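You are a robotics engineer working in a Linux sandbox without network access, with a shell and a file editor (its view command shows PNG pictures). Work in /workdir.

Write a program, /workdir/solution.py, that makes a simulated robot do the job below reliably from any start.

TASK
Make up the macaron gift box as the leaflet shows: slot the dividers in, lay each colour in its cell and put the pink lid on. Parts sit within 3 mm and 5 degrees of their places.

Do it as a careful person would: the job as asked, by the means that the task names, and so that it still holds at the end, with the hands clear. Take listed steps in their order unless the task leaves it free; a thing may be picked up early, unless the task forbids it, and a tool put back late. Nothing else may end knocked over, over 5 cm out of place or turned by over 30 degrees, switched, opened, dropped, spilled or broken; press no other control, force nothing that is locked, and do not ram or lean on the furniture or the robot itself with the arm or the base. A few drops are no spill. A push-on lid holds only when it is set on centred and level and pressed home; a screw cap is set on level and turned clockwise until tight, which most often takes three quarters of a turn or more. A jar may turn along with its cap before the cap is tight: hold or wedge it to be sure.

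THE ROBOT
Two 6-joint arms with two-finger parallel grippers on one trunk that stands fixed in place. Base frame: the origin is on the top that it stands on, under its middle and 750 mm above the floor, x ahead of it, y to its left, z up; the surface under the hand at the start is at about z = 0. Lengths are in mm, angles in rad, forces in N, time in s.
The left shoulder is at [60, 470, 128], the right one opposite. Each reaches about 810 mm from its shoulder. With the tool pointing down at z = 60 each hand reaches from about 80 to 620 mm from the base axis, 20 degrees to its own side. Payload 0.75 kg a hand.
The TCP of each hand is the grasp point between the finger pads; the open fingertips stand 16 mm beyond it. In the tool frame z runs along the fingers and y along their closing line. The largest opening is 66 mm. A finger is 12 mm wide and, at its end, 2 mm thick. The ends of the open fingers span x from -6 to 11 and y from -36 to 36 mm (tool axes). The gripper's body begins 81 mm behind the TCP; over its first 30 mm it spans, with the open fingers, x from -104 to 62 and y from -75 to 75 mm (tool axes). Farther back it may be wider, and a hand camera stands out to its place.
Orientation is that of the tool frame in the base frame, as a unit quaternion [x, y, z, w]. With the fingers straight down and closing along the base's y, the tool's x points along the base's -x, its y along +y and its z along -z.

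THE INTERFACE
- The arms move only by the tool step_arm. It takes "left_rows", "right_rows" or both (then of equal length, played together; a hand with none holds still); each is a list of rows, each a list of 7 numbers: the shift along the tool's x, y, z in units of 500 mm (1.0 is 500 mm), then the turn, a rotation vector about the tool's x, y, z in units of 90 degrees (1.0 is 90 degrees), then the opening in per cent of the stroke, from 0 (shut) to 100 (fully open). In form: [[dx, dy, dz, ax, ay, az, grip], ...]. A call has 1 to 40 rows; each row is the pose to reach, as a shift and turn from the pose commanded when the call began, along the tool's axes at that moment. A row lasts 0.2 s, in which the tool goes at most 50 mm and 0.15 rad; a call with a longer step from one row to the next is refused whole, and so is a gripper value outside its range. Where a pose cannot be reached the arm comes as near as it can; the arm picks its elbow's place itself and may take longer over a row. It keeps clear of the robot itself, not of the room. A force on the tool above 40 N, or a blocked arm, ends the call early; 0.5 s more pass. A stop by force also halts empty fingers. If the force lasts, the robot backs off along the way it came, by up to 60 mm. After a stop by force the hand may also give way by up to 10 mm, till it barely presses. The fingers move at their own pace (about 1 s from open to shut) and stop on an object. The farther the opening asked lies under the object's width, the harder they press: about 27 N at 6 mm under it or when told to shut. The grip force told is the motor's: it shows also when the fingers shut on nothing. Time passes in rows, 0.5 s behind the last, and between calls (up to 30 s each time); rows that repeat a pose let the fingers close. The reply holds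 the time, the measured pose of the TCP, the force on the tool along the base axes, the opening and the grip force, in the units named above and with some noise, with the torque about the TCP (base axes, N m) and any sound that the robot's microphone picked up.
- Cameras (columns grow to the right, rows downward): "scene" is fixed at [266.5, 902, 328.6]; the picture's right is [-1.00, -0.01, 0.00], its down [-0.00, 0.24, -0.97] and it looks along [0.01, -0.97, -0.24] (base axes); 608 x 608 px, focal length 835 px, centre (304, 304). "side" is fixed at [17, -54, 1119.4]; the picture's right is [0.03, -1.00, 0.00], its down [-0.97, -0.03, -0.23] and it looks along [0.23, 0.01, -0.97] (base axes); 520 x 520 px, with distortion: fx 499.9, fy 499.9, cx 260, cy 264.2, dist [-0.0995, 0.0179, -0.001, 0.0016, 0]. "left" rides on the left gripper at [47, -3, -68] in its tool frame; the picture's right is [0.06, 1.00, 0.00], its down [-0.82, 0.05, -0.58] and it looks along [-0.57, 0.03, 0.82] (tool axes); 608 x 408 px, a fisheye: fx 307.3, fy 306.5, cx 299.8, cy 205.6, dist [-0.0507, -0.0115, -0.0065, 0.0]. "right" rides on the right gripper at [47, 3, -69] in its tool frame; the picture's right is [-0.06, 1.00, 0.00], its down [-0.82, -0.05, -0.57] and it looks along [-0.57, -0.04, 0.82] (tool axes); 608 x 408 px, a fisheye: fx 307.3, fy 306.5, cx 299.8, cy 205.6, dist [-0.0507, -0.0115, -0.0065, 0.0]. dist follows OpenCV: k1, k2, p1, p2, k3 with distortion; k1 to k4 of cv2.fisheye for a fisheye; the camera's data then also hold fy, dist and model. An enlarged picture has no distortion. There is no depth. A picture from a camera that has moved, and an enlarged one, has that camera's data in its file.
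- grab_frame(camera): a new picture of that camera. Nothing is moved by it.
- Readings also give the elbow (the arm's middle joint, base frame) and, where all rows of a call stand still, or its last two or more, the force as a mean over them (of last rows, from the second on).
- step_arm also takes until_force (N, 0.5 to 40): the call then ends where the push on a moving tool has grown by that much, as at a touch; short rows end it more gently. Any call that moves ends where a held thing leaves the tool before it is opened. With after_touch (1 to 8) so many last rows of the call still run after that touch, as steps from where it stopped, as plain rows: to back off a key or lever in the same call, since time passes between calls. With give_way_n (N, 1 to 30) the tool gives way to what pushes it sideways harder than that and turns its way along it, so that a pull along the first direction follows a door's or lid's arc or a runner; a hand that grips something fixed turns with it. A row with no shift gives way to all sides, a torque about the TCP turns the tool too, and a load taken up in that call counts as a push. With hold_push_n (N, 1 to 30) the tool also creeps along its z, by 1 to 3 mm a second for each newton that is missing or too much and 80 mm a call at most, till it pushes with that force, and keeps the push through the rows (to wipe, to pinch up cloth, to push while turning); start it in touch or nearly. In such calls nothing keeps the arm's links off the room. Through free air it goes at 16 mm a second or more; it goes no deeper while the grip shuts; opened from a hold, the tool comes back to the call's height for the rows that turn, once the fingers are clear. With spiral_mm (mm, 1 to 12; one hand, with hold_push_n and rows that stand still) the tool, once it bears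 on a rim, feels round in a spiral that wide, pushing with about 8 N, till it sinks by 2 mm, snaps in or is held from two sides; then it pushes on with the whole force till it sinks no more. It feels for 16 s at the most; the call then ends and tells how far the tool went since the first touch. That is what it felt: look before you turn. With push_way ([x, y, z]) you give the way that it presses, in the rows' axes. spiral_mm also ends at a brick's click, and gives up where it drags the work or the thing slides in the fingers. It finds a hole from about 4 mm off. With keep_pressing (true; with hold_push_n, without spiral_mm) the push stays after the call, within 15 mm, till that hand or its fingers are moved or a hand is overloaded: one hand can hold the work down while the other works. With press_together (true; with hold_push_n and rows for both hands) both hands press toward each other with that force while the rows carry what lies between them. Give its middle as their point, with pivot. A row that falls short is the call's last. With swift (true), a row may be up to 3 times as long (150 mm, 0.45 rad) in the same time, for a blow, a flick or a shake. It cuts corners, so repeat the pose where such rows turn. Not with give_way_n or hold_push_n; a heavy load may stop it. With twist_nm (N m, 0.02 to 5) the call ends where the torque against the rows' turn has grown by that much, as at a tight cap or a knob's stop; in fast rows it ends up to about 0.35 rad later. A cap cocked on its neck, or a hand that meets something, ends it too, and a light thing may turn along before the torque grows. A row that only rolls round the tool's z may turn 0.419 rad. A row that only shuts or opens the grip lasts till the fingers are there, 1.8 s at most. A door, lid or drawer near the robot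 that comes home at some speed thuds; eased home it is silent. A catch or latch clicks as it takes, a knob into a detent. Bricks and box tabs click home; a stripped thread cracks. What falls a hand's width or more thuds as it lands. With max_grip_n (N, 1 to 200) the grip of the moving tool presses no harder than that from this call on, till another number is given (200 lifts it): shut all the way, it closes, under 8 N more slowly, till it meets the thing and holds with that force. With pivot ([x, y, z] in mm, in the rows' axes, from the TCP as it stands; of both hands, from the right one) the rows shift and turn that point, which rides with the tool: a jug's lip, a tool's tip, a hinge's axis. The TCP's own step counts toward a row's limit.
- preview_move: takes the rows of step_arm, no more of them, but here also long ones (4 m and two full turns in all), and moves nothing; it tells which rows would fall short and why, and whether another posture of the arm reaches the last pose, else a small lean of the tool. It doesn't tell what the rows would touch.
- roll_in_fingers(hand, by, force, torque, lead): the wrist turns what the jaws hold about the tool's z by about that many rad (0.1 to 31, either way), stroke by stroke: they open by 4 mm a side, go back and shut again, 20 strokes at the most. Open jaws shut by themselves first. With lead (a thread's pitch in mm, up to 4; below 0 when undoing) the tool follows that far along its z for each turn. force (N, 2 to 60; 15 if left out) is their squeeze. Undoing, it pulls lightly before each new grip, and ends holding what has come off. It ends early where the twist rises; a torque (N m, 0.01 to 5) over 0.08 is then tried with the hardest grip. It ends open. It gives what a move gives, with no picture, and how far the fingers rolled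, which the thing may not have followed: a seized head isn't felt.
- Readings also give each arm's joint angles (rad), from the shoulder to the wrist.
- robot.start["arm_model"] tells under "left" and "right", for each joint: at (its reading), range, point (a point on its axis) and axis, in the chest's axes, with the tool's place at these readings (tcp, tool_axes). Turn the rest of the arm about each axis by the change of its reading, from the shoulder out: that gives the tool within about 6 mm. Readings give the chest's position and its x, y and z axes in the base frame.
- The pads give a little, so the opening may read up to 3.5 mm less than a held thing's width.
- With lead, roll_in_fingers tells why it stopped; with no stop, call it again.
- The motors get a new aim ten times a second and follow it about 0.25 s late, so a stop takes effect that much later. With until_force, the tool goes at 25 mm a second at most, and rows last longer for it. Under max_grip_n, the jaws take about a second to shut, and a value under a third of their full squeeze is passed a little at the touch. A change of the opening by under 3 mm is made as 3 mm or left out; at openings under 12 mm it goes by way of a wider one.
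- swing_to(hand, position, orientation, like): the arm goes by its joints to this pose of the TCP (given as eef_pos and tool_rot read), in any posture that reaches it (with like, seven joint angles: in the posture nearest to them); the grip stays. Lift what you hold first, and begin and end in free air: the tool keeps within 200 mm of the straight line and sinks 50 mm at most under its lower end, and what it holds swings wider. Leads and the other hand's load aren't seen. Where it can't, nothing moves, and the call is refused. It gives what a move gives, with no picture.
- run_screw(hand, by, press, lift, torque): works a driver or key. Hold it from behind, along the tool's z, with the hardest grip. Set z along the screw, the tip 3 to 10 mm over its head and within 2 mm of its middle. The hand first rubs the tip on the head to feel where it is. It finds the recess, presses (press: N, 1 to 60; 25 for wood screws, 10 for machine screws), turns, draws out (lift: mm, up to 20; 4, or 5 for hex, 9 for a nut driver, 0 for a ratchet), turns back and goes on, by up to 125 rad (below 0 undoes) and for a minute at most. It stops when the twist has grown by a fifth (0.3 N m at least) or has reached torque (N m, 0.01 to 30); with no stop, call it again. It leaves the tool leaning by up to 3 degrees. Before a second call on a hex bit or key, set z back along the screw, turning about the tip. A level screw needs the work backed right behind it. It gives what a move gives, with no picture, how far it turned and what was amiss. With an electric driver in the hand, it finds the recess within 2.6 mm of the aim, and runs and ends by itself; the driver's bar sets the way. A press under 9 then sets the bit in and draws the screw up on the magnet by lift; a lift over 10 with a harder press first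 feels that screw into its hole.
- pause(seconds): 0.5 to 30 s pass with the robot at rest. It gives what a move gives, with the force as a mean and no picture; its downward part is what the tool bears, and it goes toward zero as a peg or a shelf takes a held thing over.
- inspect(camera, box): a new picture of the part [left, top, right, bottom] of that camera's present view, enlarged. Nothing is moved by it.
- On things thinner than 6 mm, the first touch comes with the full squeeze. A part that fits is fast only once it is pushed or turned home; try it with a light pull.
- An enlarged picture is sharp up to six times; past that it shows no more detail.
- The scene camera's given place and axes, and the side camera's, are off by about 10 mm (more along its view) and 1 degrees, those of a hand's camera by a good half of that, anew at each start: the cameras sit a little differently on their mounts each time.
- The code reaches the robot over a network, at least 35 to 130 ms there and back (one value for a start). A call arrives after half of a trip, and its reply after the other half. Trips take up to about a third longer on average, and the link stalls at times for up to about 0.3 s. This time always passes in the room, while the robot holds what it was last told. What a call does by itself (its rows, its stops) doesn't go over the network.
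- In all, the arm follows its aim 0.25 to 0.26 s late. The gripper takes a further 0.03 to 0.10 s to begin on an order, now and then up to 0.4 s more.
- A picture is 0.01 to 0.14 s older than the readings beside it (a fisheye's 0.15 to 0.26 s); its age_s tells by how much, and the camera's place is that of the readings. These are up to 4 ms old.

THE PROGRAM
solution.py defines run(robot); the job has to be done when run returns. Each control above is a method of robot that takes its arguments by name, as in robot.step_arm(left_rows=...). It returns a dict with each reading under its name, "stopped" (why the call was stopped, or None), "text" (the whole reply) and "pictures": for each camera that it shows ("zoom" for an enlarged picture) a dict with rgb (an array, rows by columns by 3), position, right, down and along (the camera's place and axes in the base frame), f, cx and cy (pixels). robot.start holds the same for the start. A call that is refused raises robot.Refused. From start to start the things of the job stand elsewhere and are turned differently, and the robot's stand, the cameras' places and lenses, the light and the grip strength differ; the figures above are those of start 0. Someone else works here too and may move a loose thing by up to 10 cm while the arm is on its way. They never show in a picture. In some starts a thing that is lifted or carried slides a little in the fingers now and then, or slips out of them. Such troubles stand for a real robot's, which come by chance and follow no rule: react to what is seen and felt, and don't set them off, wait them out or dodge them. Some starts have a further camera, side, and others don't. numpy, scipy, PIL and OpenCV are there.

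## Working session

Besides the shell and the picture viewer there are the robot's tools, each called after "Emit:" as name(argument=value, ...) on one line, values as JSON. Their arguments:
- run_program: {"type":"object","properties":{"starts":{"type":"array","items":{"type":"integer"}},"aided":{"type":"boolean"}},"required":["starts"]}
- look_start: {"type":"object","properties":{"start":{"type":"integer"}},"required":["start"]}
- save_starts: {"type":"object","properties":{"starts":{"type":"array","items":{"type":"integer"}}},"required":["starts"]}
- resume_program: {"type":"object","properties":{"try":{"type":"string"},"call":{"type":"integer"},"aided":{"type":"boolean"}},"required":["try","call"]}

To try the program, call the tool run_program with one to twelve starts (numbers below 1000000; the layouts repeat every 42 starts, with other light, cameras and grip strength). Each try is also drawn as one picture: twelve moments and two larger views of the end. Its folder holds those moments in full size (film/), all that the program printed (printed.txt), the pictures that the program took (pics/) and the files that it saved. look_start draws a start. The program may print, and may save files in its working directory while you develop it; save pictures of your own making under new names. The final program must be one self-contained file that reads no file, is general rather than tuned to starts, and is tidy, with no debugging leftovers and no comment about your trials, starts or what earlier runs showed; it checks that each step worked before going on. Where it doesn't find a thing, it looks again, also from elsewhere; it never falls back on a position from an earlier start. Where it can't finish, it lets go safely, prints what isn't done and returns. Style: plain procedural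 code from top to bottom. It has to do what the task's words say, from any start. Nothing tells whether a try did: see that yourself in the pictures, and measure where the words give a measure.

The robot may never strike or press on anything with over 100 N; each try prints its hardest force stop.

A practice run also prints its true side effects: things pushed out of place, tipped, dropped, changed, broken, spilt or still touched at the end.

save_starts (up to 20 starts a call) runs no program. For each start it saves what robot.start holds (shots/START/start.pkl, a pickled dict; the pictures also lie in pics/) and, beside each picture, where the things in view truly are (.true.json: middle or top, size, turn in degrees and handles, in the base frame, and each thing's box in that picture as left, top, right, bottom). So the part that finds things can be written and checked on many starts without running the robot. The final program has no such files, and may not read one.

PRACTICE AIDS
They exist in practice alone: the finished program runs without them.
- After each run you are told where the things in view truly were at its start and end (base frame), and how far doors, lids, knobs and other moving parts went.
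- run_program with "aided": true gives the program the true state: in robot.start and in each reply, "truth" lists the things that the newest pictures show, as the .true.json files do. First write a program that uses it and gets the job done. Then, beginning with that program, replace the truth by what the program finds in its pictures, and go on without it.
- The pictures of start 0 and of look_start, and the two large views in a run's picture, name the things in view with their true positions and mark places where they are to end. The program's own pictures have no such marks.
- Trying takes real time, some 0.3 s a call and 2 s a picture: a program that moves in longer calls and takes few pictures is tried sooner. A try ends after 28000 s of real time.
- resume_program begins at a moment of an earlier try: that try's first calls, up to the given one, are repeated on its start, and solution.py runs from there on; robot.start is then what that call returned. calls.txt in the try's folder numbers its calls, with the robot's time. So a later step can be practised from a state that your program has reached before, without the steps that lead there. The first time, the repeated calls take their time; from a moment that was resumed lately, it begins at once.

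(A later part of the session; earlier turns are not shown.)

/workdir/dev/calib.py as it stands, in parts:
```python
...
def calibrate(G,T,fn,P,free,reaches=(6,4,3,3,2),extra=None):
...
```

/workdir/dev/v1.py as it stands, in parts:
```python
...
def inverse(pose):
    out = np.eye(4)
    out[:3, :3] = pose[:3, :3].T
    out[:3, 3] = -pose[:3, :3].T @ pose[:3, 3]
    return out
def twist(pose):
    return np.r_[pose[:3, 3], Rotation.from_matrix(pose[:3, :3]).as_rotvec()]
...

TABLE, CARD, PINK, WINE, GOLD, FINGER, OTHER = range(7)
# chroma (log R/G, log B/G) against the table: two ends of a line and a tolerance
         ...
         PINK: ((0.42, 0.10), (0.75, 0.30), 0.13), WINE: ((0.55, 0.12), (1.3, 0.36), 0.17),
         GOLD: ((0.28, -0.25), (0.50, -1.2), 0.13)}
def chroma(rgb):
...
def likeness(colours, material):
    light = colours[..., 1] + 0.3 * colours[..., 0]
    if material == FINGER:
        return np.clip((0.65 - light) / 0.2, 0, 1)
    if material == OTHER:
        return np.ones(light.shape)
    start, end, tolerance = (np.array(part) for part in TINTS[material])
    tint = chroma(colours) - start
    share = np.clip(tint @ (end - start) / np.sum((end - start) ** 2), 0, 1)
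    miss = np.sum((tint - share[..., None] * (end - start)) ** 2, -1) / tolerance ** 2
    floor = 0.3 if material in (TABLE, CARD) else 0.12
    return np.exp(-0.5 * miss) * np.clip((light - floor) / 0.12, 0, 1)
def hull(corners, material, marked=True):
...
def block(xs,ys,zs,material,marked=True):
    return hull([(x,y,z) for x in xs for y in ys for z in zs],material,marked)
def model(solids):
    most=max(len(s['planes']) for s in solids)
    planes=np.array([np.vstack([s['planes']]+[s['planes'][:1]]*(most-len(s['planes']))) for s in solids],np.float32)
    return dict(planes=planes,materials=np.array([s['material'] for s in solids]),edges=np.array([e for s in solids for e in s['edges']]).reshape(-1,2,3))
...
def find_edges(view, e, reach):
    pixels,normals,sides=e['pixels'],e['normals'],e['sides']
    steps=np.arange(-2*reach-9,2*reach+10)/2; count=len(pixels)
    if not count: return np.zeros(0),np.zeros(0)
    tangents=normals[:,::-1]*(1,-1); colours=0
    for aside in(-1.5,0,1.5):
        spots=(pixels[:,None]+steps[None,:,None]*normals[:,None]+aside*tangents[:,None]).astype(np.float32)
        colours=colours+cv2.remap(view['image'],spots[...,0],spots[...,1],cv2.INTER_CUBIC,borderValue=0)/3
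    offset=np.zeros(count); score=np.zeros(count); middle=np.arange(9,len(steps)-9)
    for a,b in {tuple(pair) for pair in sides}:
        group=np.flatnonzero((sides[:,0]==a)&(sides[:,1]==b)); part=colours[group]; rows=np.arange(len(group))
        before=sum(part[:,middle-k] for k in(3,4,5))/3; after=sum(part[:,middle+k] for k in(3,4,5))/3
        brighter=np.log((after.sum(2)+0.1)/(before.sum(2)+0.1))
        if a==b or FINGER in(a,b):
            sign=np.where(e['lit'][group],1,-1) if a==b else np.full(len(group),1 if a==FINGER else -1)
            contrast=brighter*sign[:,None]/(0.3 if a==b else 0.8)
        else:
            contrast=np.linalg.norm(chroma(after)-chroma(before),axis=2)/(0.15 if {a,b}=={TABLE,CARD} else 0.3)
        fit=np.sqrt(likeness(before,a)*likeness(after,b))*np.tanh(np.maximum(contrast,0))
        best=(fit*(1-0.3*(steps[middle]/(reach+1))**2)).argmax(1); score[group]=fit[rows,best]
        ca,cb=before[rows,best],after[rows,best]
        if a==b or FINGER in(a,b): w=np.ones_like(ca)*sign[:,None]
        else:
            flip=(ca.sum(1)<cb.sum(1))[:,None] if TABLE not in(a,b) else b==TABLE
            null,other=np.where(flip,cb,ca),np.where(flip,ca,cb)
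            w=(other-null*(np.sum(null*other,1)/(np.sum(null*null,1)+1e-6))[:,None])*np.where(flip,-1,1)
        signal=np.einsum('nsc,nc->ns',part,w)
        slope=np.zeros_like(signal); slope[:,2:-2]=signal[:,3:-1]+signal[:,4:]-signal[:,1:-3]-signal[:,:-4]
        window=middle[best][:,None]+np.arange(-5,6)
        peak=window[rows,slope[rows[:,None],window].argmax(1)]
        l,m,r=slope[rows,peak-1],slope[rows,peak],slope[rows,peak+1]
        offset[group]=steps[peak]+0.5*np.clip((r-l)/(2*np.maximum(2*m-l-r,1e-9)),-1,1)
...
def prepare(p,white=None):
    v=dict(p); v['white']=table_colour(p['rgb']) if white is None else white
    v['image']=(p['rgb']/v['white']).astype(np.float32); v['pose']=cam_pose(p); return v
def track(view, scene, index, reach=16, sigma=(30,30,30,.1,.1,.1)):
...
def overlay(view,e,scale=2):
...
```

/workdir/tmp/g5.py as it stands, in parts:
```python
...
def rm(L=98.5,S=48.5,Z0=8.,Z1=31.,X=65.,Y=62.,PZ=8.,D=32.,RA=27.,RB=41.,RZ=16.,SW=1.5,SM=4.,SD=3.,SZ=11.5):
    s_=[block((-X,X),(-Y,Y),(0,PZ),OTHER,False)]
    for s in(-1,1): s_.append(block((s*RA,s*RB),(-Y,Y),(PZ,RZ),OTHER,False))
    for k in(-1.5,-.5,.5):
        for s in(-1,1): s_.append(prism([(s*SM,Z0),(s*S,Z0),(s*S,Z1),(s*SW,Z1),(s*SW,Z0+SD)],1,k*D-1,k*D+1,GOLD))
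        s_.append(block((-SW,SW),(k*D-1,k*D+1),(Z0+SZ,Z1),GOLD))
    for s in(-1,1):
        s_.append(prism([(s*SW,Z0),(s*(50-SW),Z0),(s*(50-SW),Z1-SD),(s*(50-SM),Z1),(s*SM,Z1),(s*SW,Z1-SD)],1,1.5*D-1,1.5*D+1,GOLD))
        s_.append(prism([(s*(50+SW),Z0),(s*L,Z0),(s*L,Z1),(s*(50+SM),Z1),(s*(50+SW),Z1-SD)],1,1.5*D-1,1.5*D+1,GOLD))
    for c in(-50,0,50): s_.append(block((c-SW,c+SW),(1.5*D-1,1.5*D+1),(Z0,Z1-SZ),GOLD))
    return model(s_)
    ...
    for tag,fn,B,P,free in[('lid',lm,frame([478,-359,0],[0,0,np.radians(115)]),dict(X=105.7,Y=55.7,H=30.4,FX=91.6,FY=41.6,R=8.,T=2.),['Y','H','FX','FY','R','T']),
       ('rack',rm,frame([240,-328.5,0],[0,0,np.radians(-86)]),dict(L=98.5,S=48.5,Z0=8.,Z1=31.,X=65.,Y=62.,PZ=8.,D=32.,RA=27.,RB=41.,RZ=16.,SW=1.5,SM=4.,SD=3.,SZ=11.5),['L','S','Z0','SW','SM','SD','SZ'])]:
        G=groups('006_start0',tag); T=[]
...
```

View /workdir/tmp/a.png

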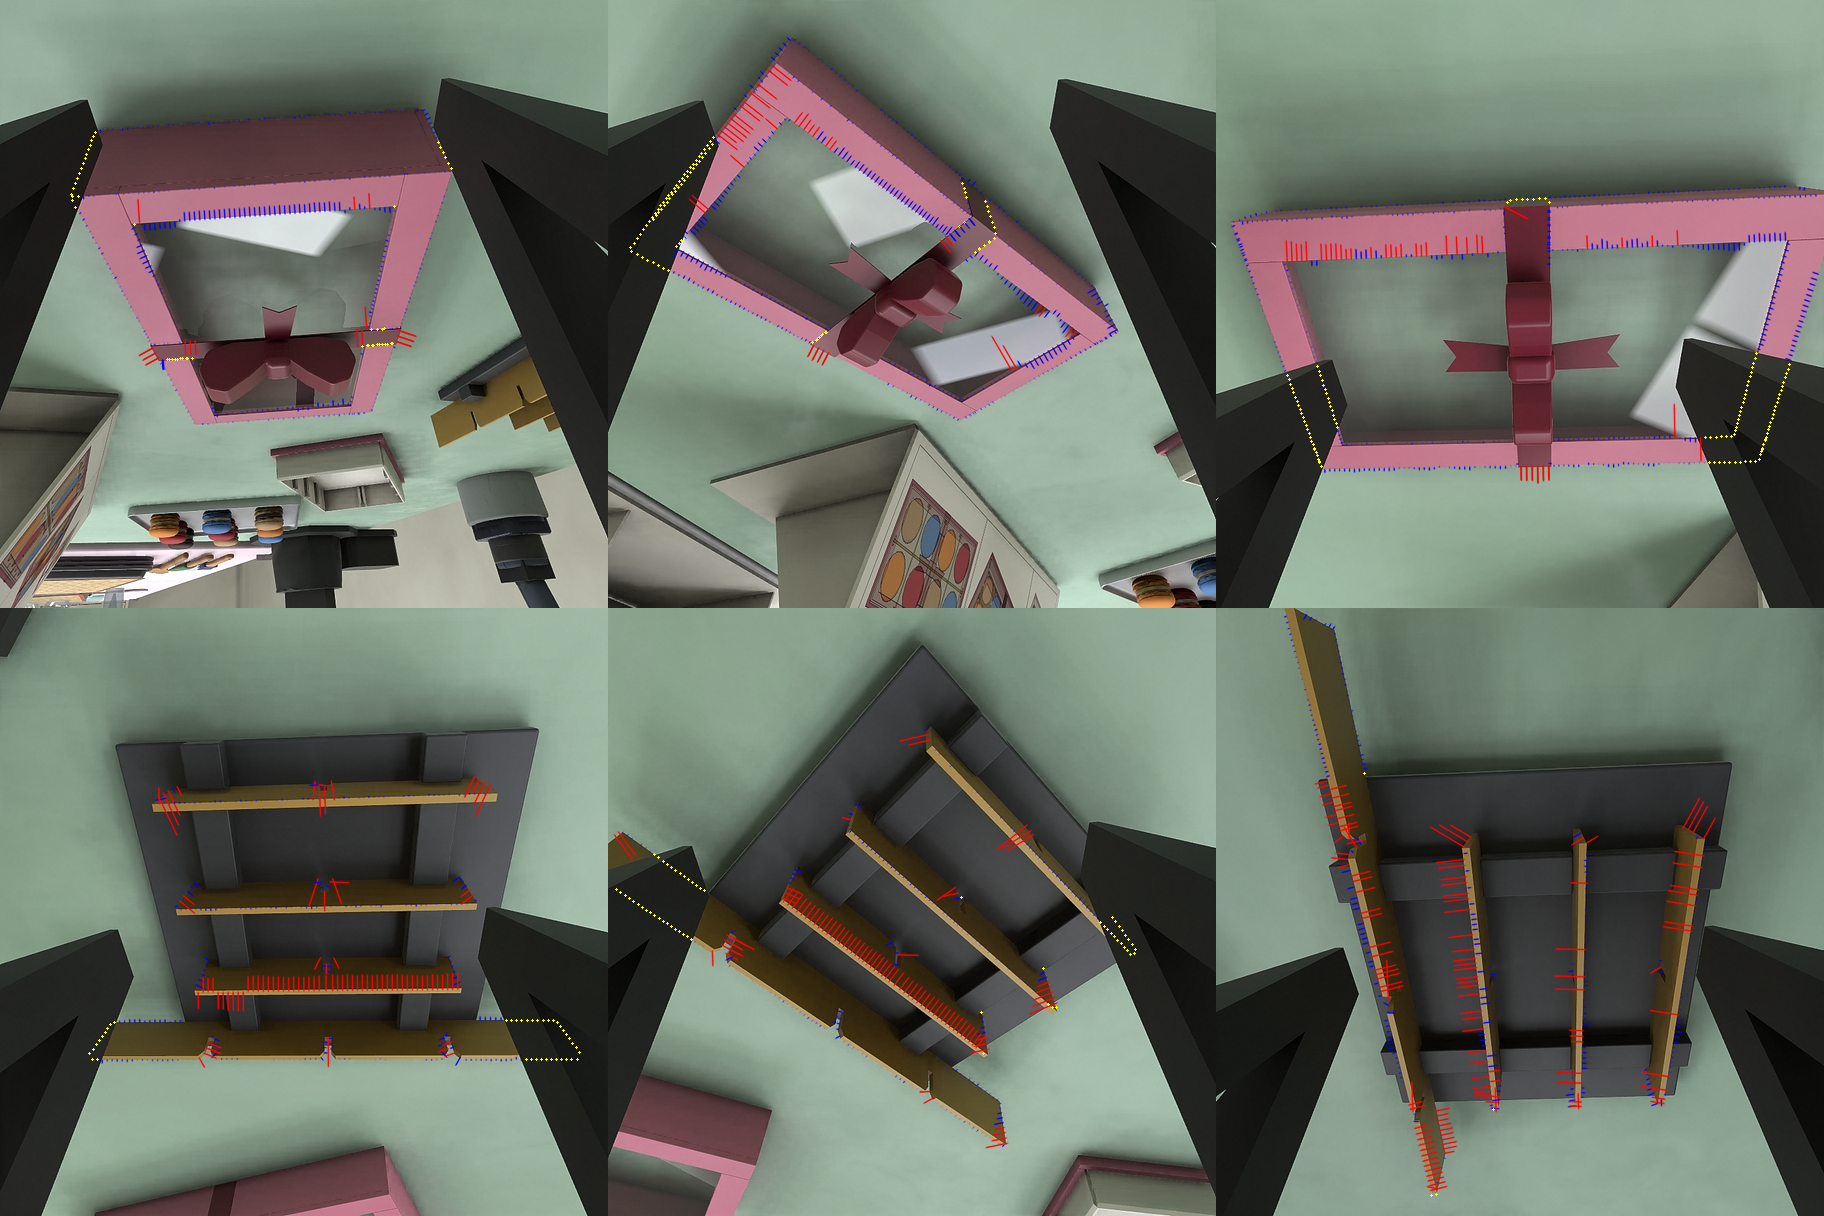

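```bash
cd /workdir; python3 - <<'E'
s=open('dev/v1.py').read()
s=s.replace("TABLE, CARD, PINK, WINE, GOLD, FINGER, OTHER = range(7)","TABLE, OTHER, SLATE, CARD, PINK, WINE, GOLD, FINGER = range(8)")
s=s.replace("GOLD: ((0.28, -0.25), (0.50, -1.2), 0.13)}","GOLD: ((0.28, -0.25), (0.50, -1.2), 0.13), SLATE: ((0.04, 0.09), (0.15, 0.2), 0.07)}")
s=s.replace("        fit=np.sqrt(likeness(before,a)*likeness(after,b))*np.tanh","        la=likeness(before,a) if a!=OTHER else 1-0.7*likeness(before,b); lb=likeness(after,b) if b!=OTHER else 1-0.7*likeness(after,a)\n        fit=np.sqrt(la*lb)*np.tanh")
s=s.replace("flip=(ca.sum(1)<cb.sum(1))[:,None] if TABLE not in(a,b) else b==TABLE","flip=b<a")
s=s.replace("(0.15 if {a,b}=={TABLE,CARD} else 0.3)","(0.15 if max(a,b)<=CARD else 0.3)")
s=s.replace("floor = 0.3 if material in (TABLE, CARD) else 0.12","floor = 0.25 if material in (TABLE, CARD) else 0.1")
s=s.replace("    offset=np.zeros(count); score=np.zeros(count); middle","    colours=np.maximum(colours,0)\n    offset=np.zeros(count); score=np.zeros(count); middle")
open('dev/v1.py','w').write(s)
s=open('tmp/g5.py').read()
s=s.replace('(0,PZ),OTHER,False)','(0,PZ),SLATE)').replace('(PZ,RZ),OTHER,False)','(PZ,RZ),SLATE)').replace("['L','S','Z0','SW','SM','SD','SZ']","['L','S','Z0','SW','SM','SD','SZ','X','Y','PZ','RA','RB','RZ']").replace('H=30.4','H=31.').replace('T=2.','T=1.')
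open('tmp/g5.py','w').write(s)
E
python3 tmp/g5.py; python3 -c "
import cv2; cv2.imwrite('tmp/a.png',cv2.imread('tmp/a.png')[608:])"
```

```text
0.93 0.84 0.77 0.78 0.69 0.66 0.72 0.97 {'Y': 55.66, 'H': 30.97, 'FX': 91.88, 'FY': 41.74, 'R': 8.05, 'T': 1.07} med 0.23 >1: 0.049
{'Y': 55.66, 'H': 30.97, 'FX': 91.89, 'FY': 41.76, 'R': 8.06, 'T': 1.07} med 0.214 >1: 0.049
{'Y': 55.66, 'H': 30.98, 'FX': 91.89, 'FY': 41.78, 'R': 8.07, 'T': 1.06} med 0.203 >1: 0.043
{'Y': 55.66, 'H': 30.98, 'FX': 91.89, 'FY': 41.77, 'R': 8.07, 'T': 1.05} med 0.204 >1: 0.043
{'Y': 55.67, 'H': 30.99, 'FX': 91.9, 'FY': 41.8, 'R': 8.07, 'T': 1.03} med 0.184 >1: 0.042
sd [0.01 0.02 0.01 0.01 0.01 0.02]
[-2.95  1.13  0.4 ][-2.77  1.68  0.86][-2.95  1.35  0.89][-3.31  0.53  0.55][-3.    1.05  1.32][-2.16  1.2   2.05][-3.25  0.22  1.03][-3.37  0.37  0.48]0.73 0.74 0.66 0.67 0.57 0.26 0.45 {'L': 98.16, 'S': 48.45, 'Z0': 7.84, 'SW': 1.44, 'SM': 3.27, 'SD': 2.78, 'SZ': 11.76, 'X': 64.62, 'Y': 61.22, 'PZ': 7.2, 'RA': 30.32, 'RB': 41.8, 'RZ': 15.91} med 0.235 >1: 0.084
{'L': 98.15, 'S': 48.46, 'Z0': 7.85, 'SW': 1.45, 'SM': 3.15, 'SD': 2.86, 'SZ': 11.76, 'X': 64.61, 'Y': 61.26, 'PZ': 7.18, 'RA': 30.02, 'RB': 41.93, 'RZ': 15.86} med 0.222 >1: 0.077
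{'L': 98.18, 'S': 48.47, 'Z0': 7.87, 'SW': 1.44, 'SM': 3.12, 'SD': 2.91, 'SZ': 11.76, 'X': 64.6, 'Y': 61.29, 'PZ': 7.17, 'RA': 29.95, 'RB': 41.93, 'RZ': 15.8} med 0.206 >1: 0.079
{'L': 98.18, 'S': 48.47, 'Z0': 7.86, 'SW': 1.44, 'SM': 3.13, 'SD': 2.89, 'SZ': 11.74, 'X': 64.61, 'Y': 61.28, 'PZ': 7.17, 'RA': 29.97, 'RB': 41.94, 'RZ': 15.82} med 0.206 >1: 0.079
{'L': 98.25, 'S': 48.45, 'Z0': 7.89, 'SW': 1.43, 'SM': 3.14, 'SD': 2.93, 'SZ': 11.73, 'X': 64.6, 'Y': 61.36, 'PZ': 7.1, 'RA': 29.91, 'RB': 41.97, 'RZ': 15.69} med 0.178 >1: 0.089
sd [0.04 0.02 0.02 0.02 0.13 0.26 0.08 0.02 0.02 0.05 0.07 0.04 0.06]
[-3.07 -0.93  1.21][-3.06 -0.67  1.18][-3.22 -0.33  1.12][-2.93 -0.2   1.38][-2.53  1.19  1.88][-5.11  9.    4.03][-2.87  0.34  1.55]
```

View /workdir/tmp/a.png

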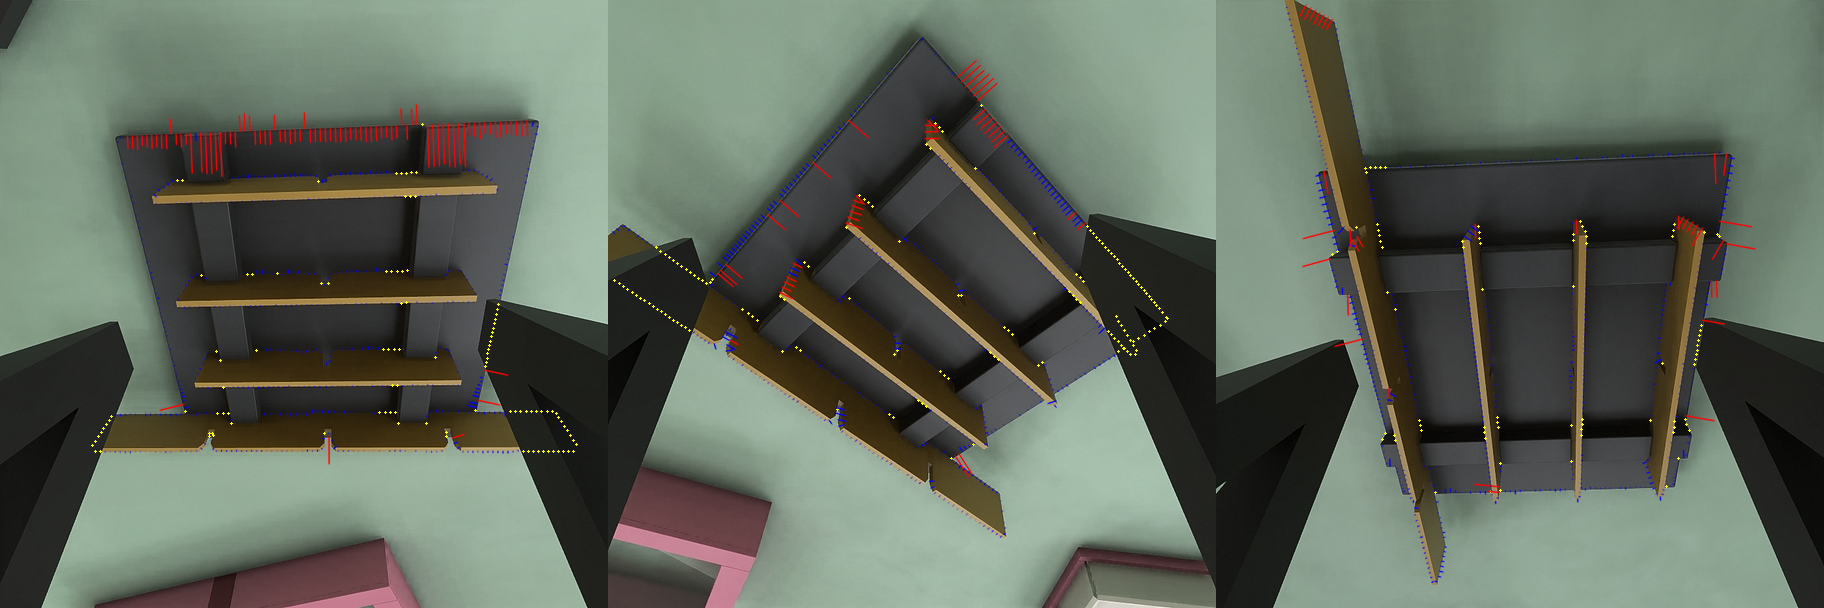

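```bash
cd /workdir; cat > tmp/g6.py <<'E'
import sys; sys.path.insert(0,'dev'); from calib import *
def fm(gap=66.,X0=-3.5,X1=8.5,T0=1.5,A=.4,B=.2,C=.42,LEAN=0.,Z=16.,LEN=32.):
    s_=[]
    for s in(-1,1):
        pts=[(x,s*(gap/2+y),Z) for x in(X0,X1) for y in(0,T0)]+[(x,s*(gap/2+y+LEAN*LEN),Z-LEN) for x in(X0-A*LEN,X1+B*LEN) for y in(0,T0+C*LEN)]
        h=hull(pts,FINGER); h['edges']=[e for e in h['edges'] if e[:,2].max()>Z-1]; s_.append(h)
    return model(s_)
def nominal(h):
    s=1 if h=='right' else -1
    al=np.array([-.5745,-.0342*s,.8178]); ri=np.array([-.0597*s,.9982,0]); al/=np.linalg.norm(al); ri-=al*(ri@al); ri/=np.linalg.norm(ri)
    T=np.eye(4); T[:3,:3]=np.array([ri,np.cross(al,ri),al]).T; T[:3,3]=[47,2.85*s,-68.7]; return T
BACK=model([block((-900,900),(-900,900),(300,301),OTHER,False)])
if __name__=='__main__':
    import calib,v1
    G=[];T=[];H=[]
    for i in range(0,32):
        s=pickle.load(open(f'shots/{i}/start.pkl','rb'))
        for h in('left','right'):
            v=prepare(s['pictures'][h]); t,e=track(v,[(fm(),inverse(nominal(h))),(BACK,inverse(nominal(h)))],0,32,(10,10,10,.02,.02,.02))
            if i<16: G.append([v]);T.append(t);H.append(h)
            print(round(e['share_ok'],2),end=' ')
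    ve=calib.visible_edges
    calib.visible_edges=lambda v,sc,i:ve(v,sc+[(BACK,sc[0][1])],i)
    P,T=calibrate(G,T,fm,dict(X0=-3.5,X1=8.5,T0=1.5,A=.4,B=.2,C=.42,LEAN=0.),['X1','T0','A','B','C','LEAN'],(4,3,2))
    D=np.array([twist(inverse(t)@inverse(nominal(h))) for t,h in zip(T,H)]); D2=np.array([inverse(t)[:3,3]-nominal(h)[:3,3] for t,h in zip(T,H)])
    print(D2.mean(0),D2.std(0),np.degrees(D[:,3:]).mean(0),np.degrees(D[:,3:]).std(0)); print(P)
    cv2.imwrite('tmp/a.png',np.vstack([overlay(G[i][0],track(G[i][0],[(fm(**P),T[i]),(BACK,T[i])],0,2)[1],2)[200:700] for i in(1,6)]))
E
python3 tmp/g6.py
```

```text
0.51 0.47 0.52 0.48 0.5 0.49 0.51 0.49 0.52 0.47 0.47 0.48 0.5 0.47 0.14 0.54 0.5 0.51 0.49 0.47 0.51 0.49 0.49 0.52 0.53 0.48 0.44 0.51 0.5 0.43 0.53 0.51 0.51 0.42 0.46 0.5 0.53 0.48 0.49 0.46 0.5 0.5 0.09 0.51 0.49 0.49 0.5 0.46 0.5 0.48 0.49 0.5 0.51 0.48 0.52 0.51 0.46 0.49 0.51 0.5 0.51 0.49 0.52 0.49 {'X1': 7.86, 'T0': 2.19, 'A': 0.41, 'B': 0.19, 'C': 0.31, 'LEAN': 0.12} med 0.054 >1: 0.022
{'X1': 6.23, 'T0': 2.57, 'A': 0.36, 'B': 0.2, 'C': 0.29, 'LEAN': 0.09} med 0.062 >1: 0.029
{'X1': 6.45, 'T0': 1.68, 'A': 0.34, 'B': 0.21, 'C': 0.32, 'LEAN': 0.09} med 0.057 >1: 0.009
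sd [0.02 0.06 0.02 0.01 0.01 0.01]
[-2.6   0.59  1.62] [5.17 3.69 5.59] [ 0.03 -0.35  0.11] [0.69 0.38 0.96]
{'X0': -3.5, 'X1': np.float64(6.449087435027961), 'T0': np.float64(1.6760744227465634), 'A': np.float64(0.3428935969640201), 'B': np.float64(0.21283975641086433), 'C': np.float64(0.3150482514695785), 'LEAN': np.float64(0.09242501470963684)}
```

View /workdir/tmp/a.png

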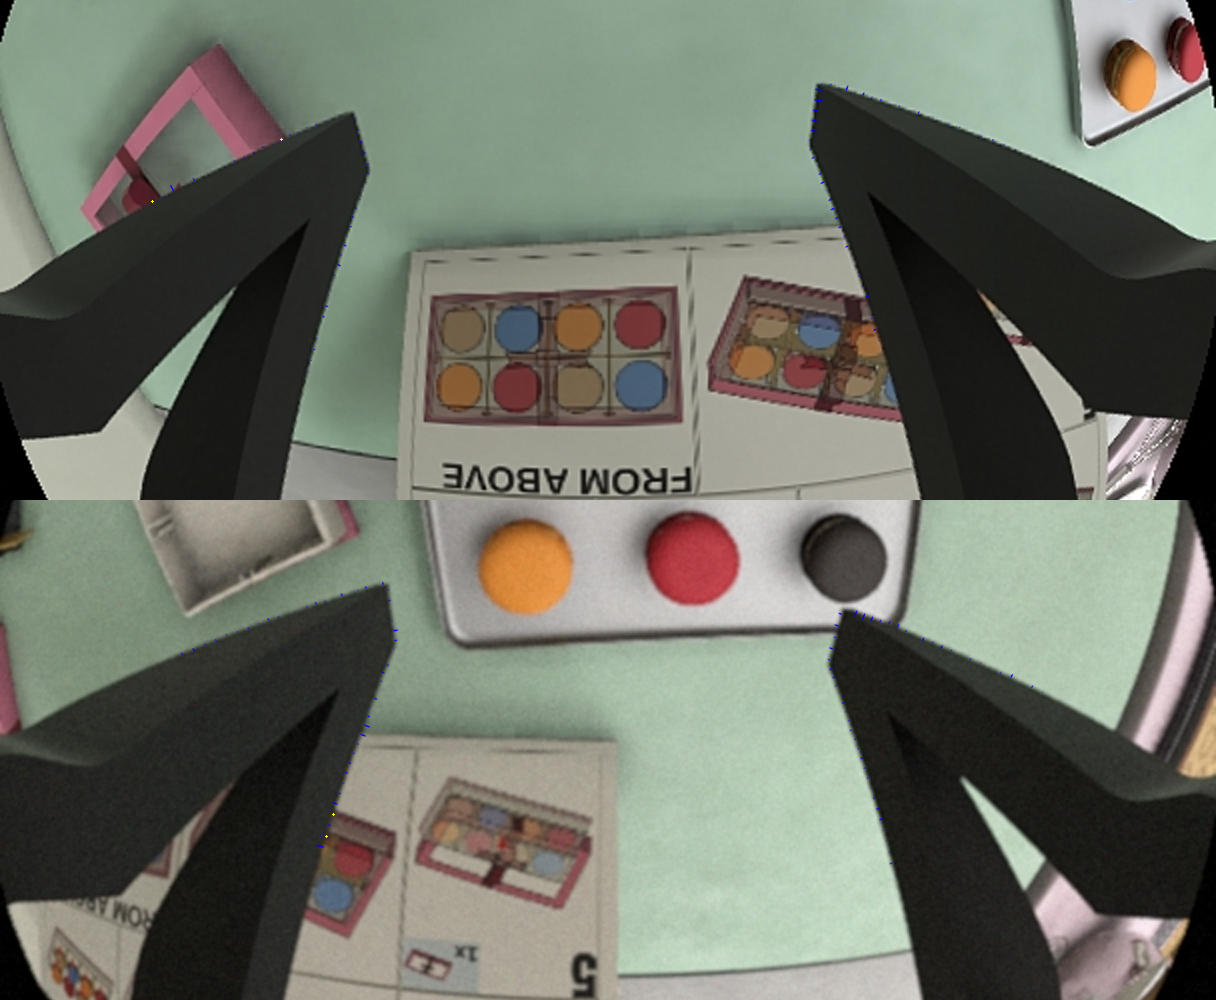

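```bash
cd /workdir; ls; ls dev tmp runs; cat dev/base0.py; cat dev/kin.py
```

```text
dev
pics
runs
shots
solution.py
start0
tmp
dev:
base0.py
calib.py
kin.py
plot.py
truth.py
v1.py

runs:
003_start0
004_start0
005_start0
006_start0

tmp:
a.png
an1.py
b.png
boxcal.pkl
cal2.pkl
col.py
g1.py
g2.py
g3.py
g4.py
g5.py
g6.py
m.py
m1.png
m2.png
m3.png
mont.py
px.py
reach.py
summ.py
import numpy as np, pickle, cv2
from scipy.spatial.transform import Rotation as Rot
LOG=[]; CMD={}; LAST={}
def rec(tag,r,**k):
    d={a:b for a,b in r.items() if a not in('arm_model',)}; d['tag']=tag; d.update(k); d['cmd']={h:(CMD[h][0].copy(),CMD[h][1].copy()) for h in CMD}
    LOG.append(d)
    if 'clock' in r: LAST.update(r)
    return r
def pose(h): return np.array(LAST[h+'_eef_pos']),Rot.from_quat(LAST[h+'_tool_rot']).as_matrix()
def down(yaw,pitch=0):
    # yaw: direction in which the camera looks (tool -x)
    return Rot.from_euler('z',yaw,degrees=True).as_matrix()@Rot.from_euler('y',-pitch,degrees=True).as_matrix()@np.diag([-1.,1,-1])
def init(robot):
    LAST.update(robot.start)
    for h in('left','right'): CMD[h]=pose(h)
    rec('start',robot.start,arm_model=robot.start['arm_model'])
def go(robot,h,p,R=None,grip=100,step=30,hold=0,tag='go',**kw):
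    p0,R0=CMD[h]; R=R0 if R is None else R; p=np.array(p,float)
    d=R0.T@(p-p0); w=Rot.from_matrix(R0.T@R).as_rotvec()
    n=int(max(1,np.ceil(np.linalg.norm(d)/step),np.ceil(np.linalg.norm(w)/0.12)))
    rows=[list(d*k/n/500)+list(w*k/n/(np.pi/2))+[grip] for k in range(1,n+1)]
    rows+= [rows[-1]]*hold
    r=robot.step_arm(**{h+'_rows':rows},**kw); CMD[h]=(p,R)
    if r['stopped']: print('stopped',r['stopped'])
    return rec(tag,r)
def save(): pickle.dump(LOG,open('log.pkl','wb'))
def proj(c,P):
    P=np.atleast_2d(np.array(P,float))-c['position']; X=P@np.array([c['right'],c['down'],c['along']]).T
    if c.get('model')=='fisheye':
        r=np.hypot(X[:,0],X[:,1]); t=np.arctan2(r,X[:,2]); k=c['dist']; td=t*(1+k[0]*t**2+k[1]*t**4+k[2]*t**6+k[3]*t**8)
        return np.c_[c['f']*td*X[:,0]/r+c['cx'],c['fy']*td*X[:,1]/r+c['cy']]
    return np.c_[c['f']*X[:,0]/X[:,2]+c['cx'],c['f']*X[:,1]/X[:,2]+c['cy']]
def grab(robot,cam,tag='grab'): return rec(tag,robot.grab_frame(camera=cam))['pictures'][cam]
def zoom(robot,cam,c,P,size,tag='zoom'):
    u,v=proj(c,P)[0]; H,W=c['rgb'].shape[:2]; u=np.clip(u,size/2,W-size/2); v=np.clip(v,size/2,H-size/2)
    return rec(tag,robot.inspect(camera=cam,box=[int(u-size/2),int(v-size/2),int(u+size/2),int(v+size/2)]))
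import numpy as np
from scipy.spatial.transform import Rotation as Rot
def fk(m,q,jac=False):
    R=np.eye(3); t=np.zeros(3); ax=[];pt=[]
    for i in range(7):
        a=np.array(m['axis'][i],float)
        if not a.any(): ax.append(a); pt.append(a); continue
        a/=np.linalg.norm(a); p=np.array(m['point'][i],float)
        aw=R@a; pw=R@p+t; ax.append(aw); pt.append(pw)
        Q=Rot.from_rotvec(aw*(q[i]-m['at'][i])).as_matrix()
        R=Q@R; t=Q@(t-pw)+pw
    P=R@np.array(m['tcp'])+t; RR=R@Rot.from_matrix(np.array(m['tool_axes']).T).as_matrix()
    if jac:
        J=np.array([np.r_[np.cross(a,P-p),a] for a,p in zip(ax,pt)]).T
        return P+[0,0,128],RR,J
    return P+[0,0,128],RR
def ik(m,p,R,q):
    q=np.array(q,float)
    for _ in range(20):
        P,RR,J=fk(m,q,True)
        e=np.r_[p-P,Rot.from_matrix(R@RR.T).as_rotvec()]
        q=q+np.linalg.lstsq(J,e,rcond=None)[0]
        if np.abs(e).max()<1e-6: break
    return q
```

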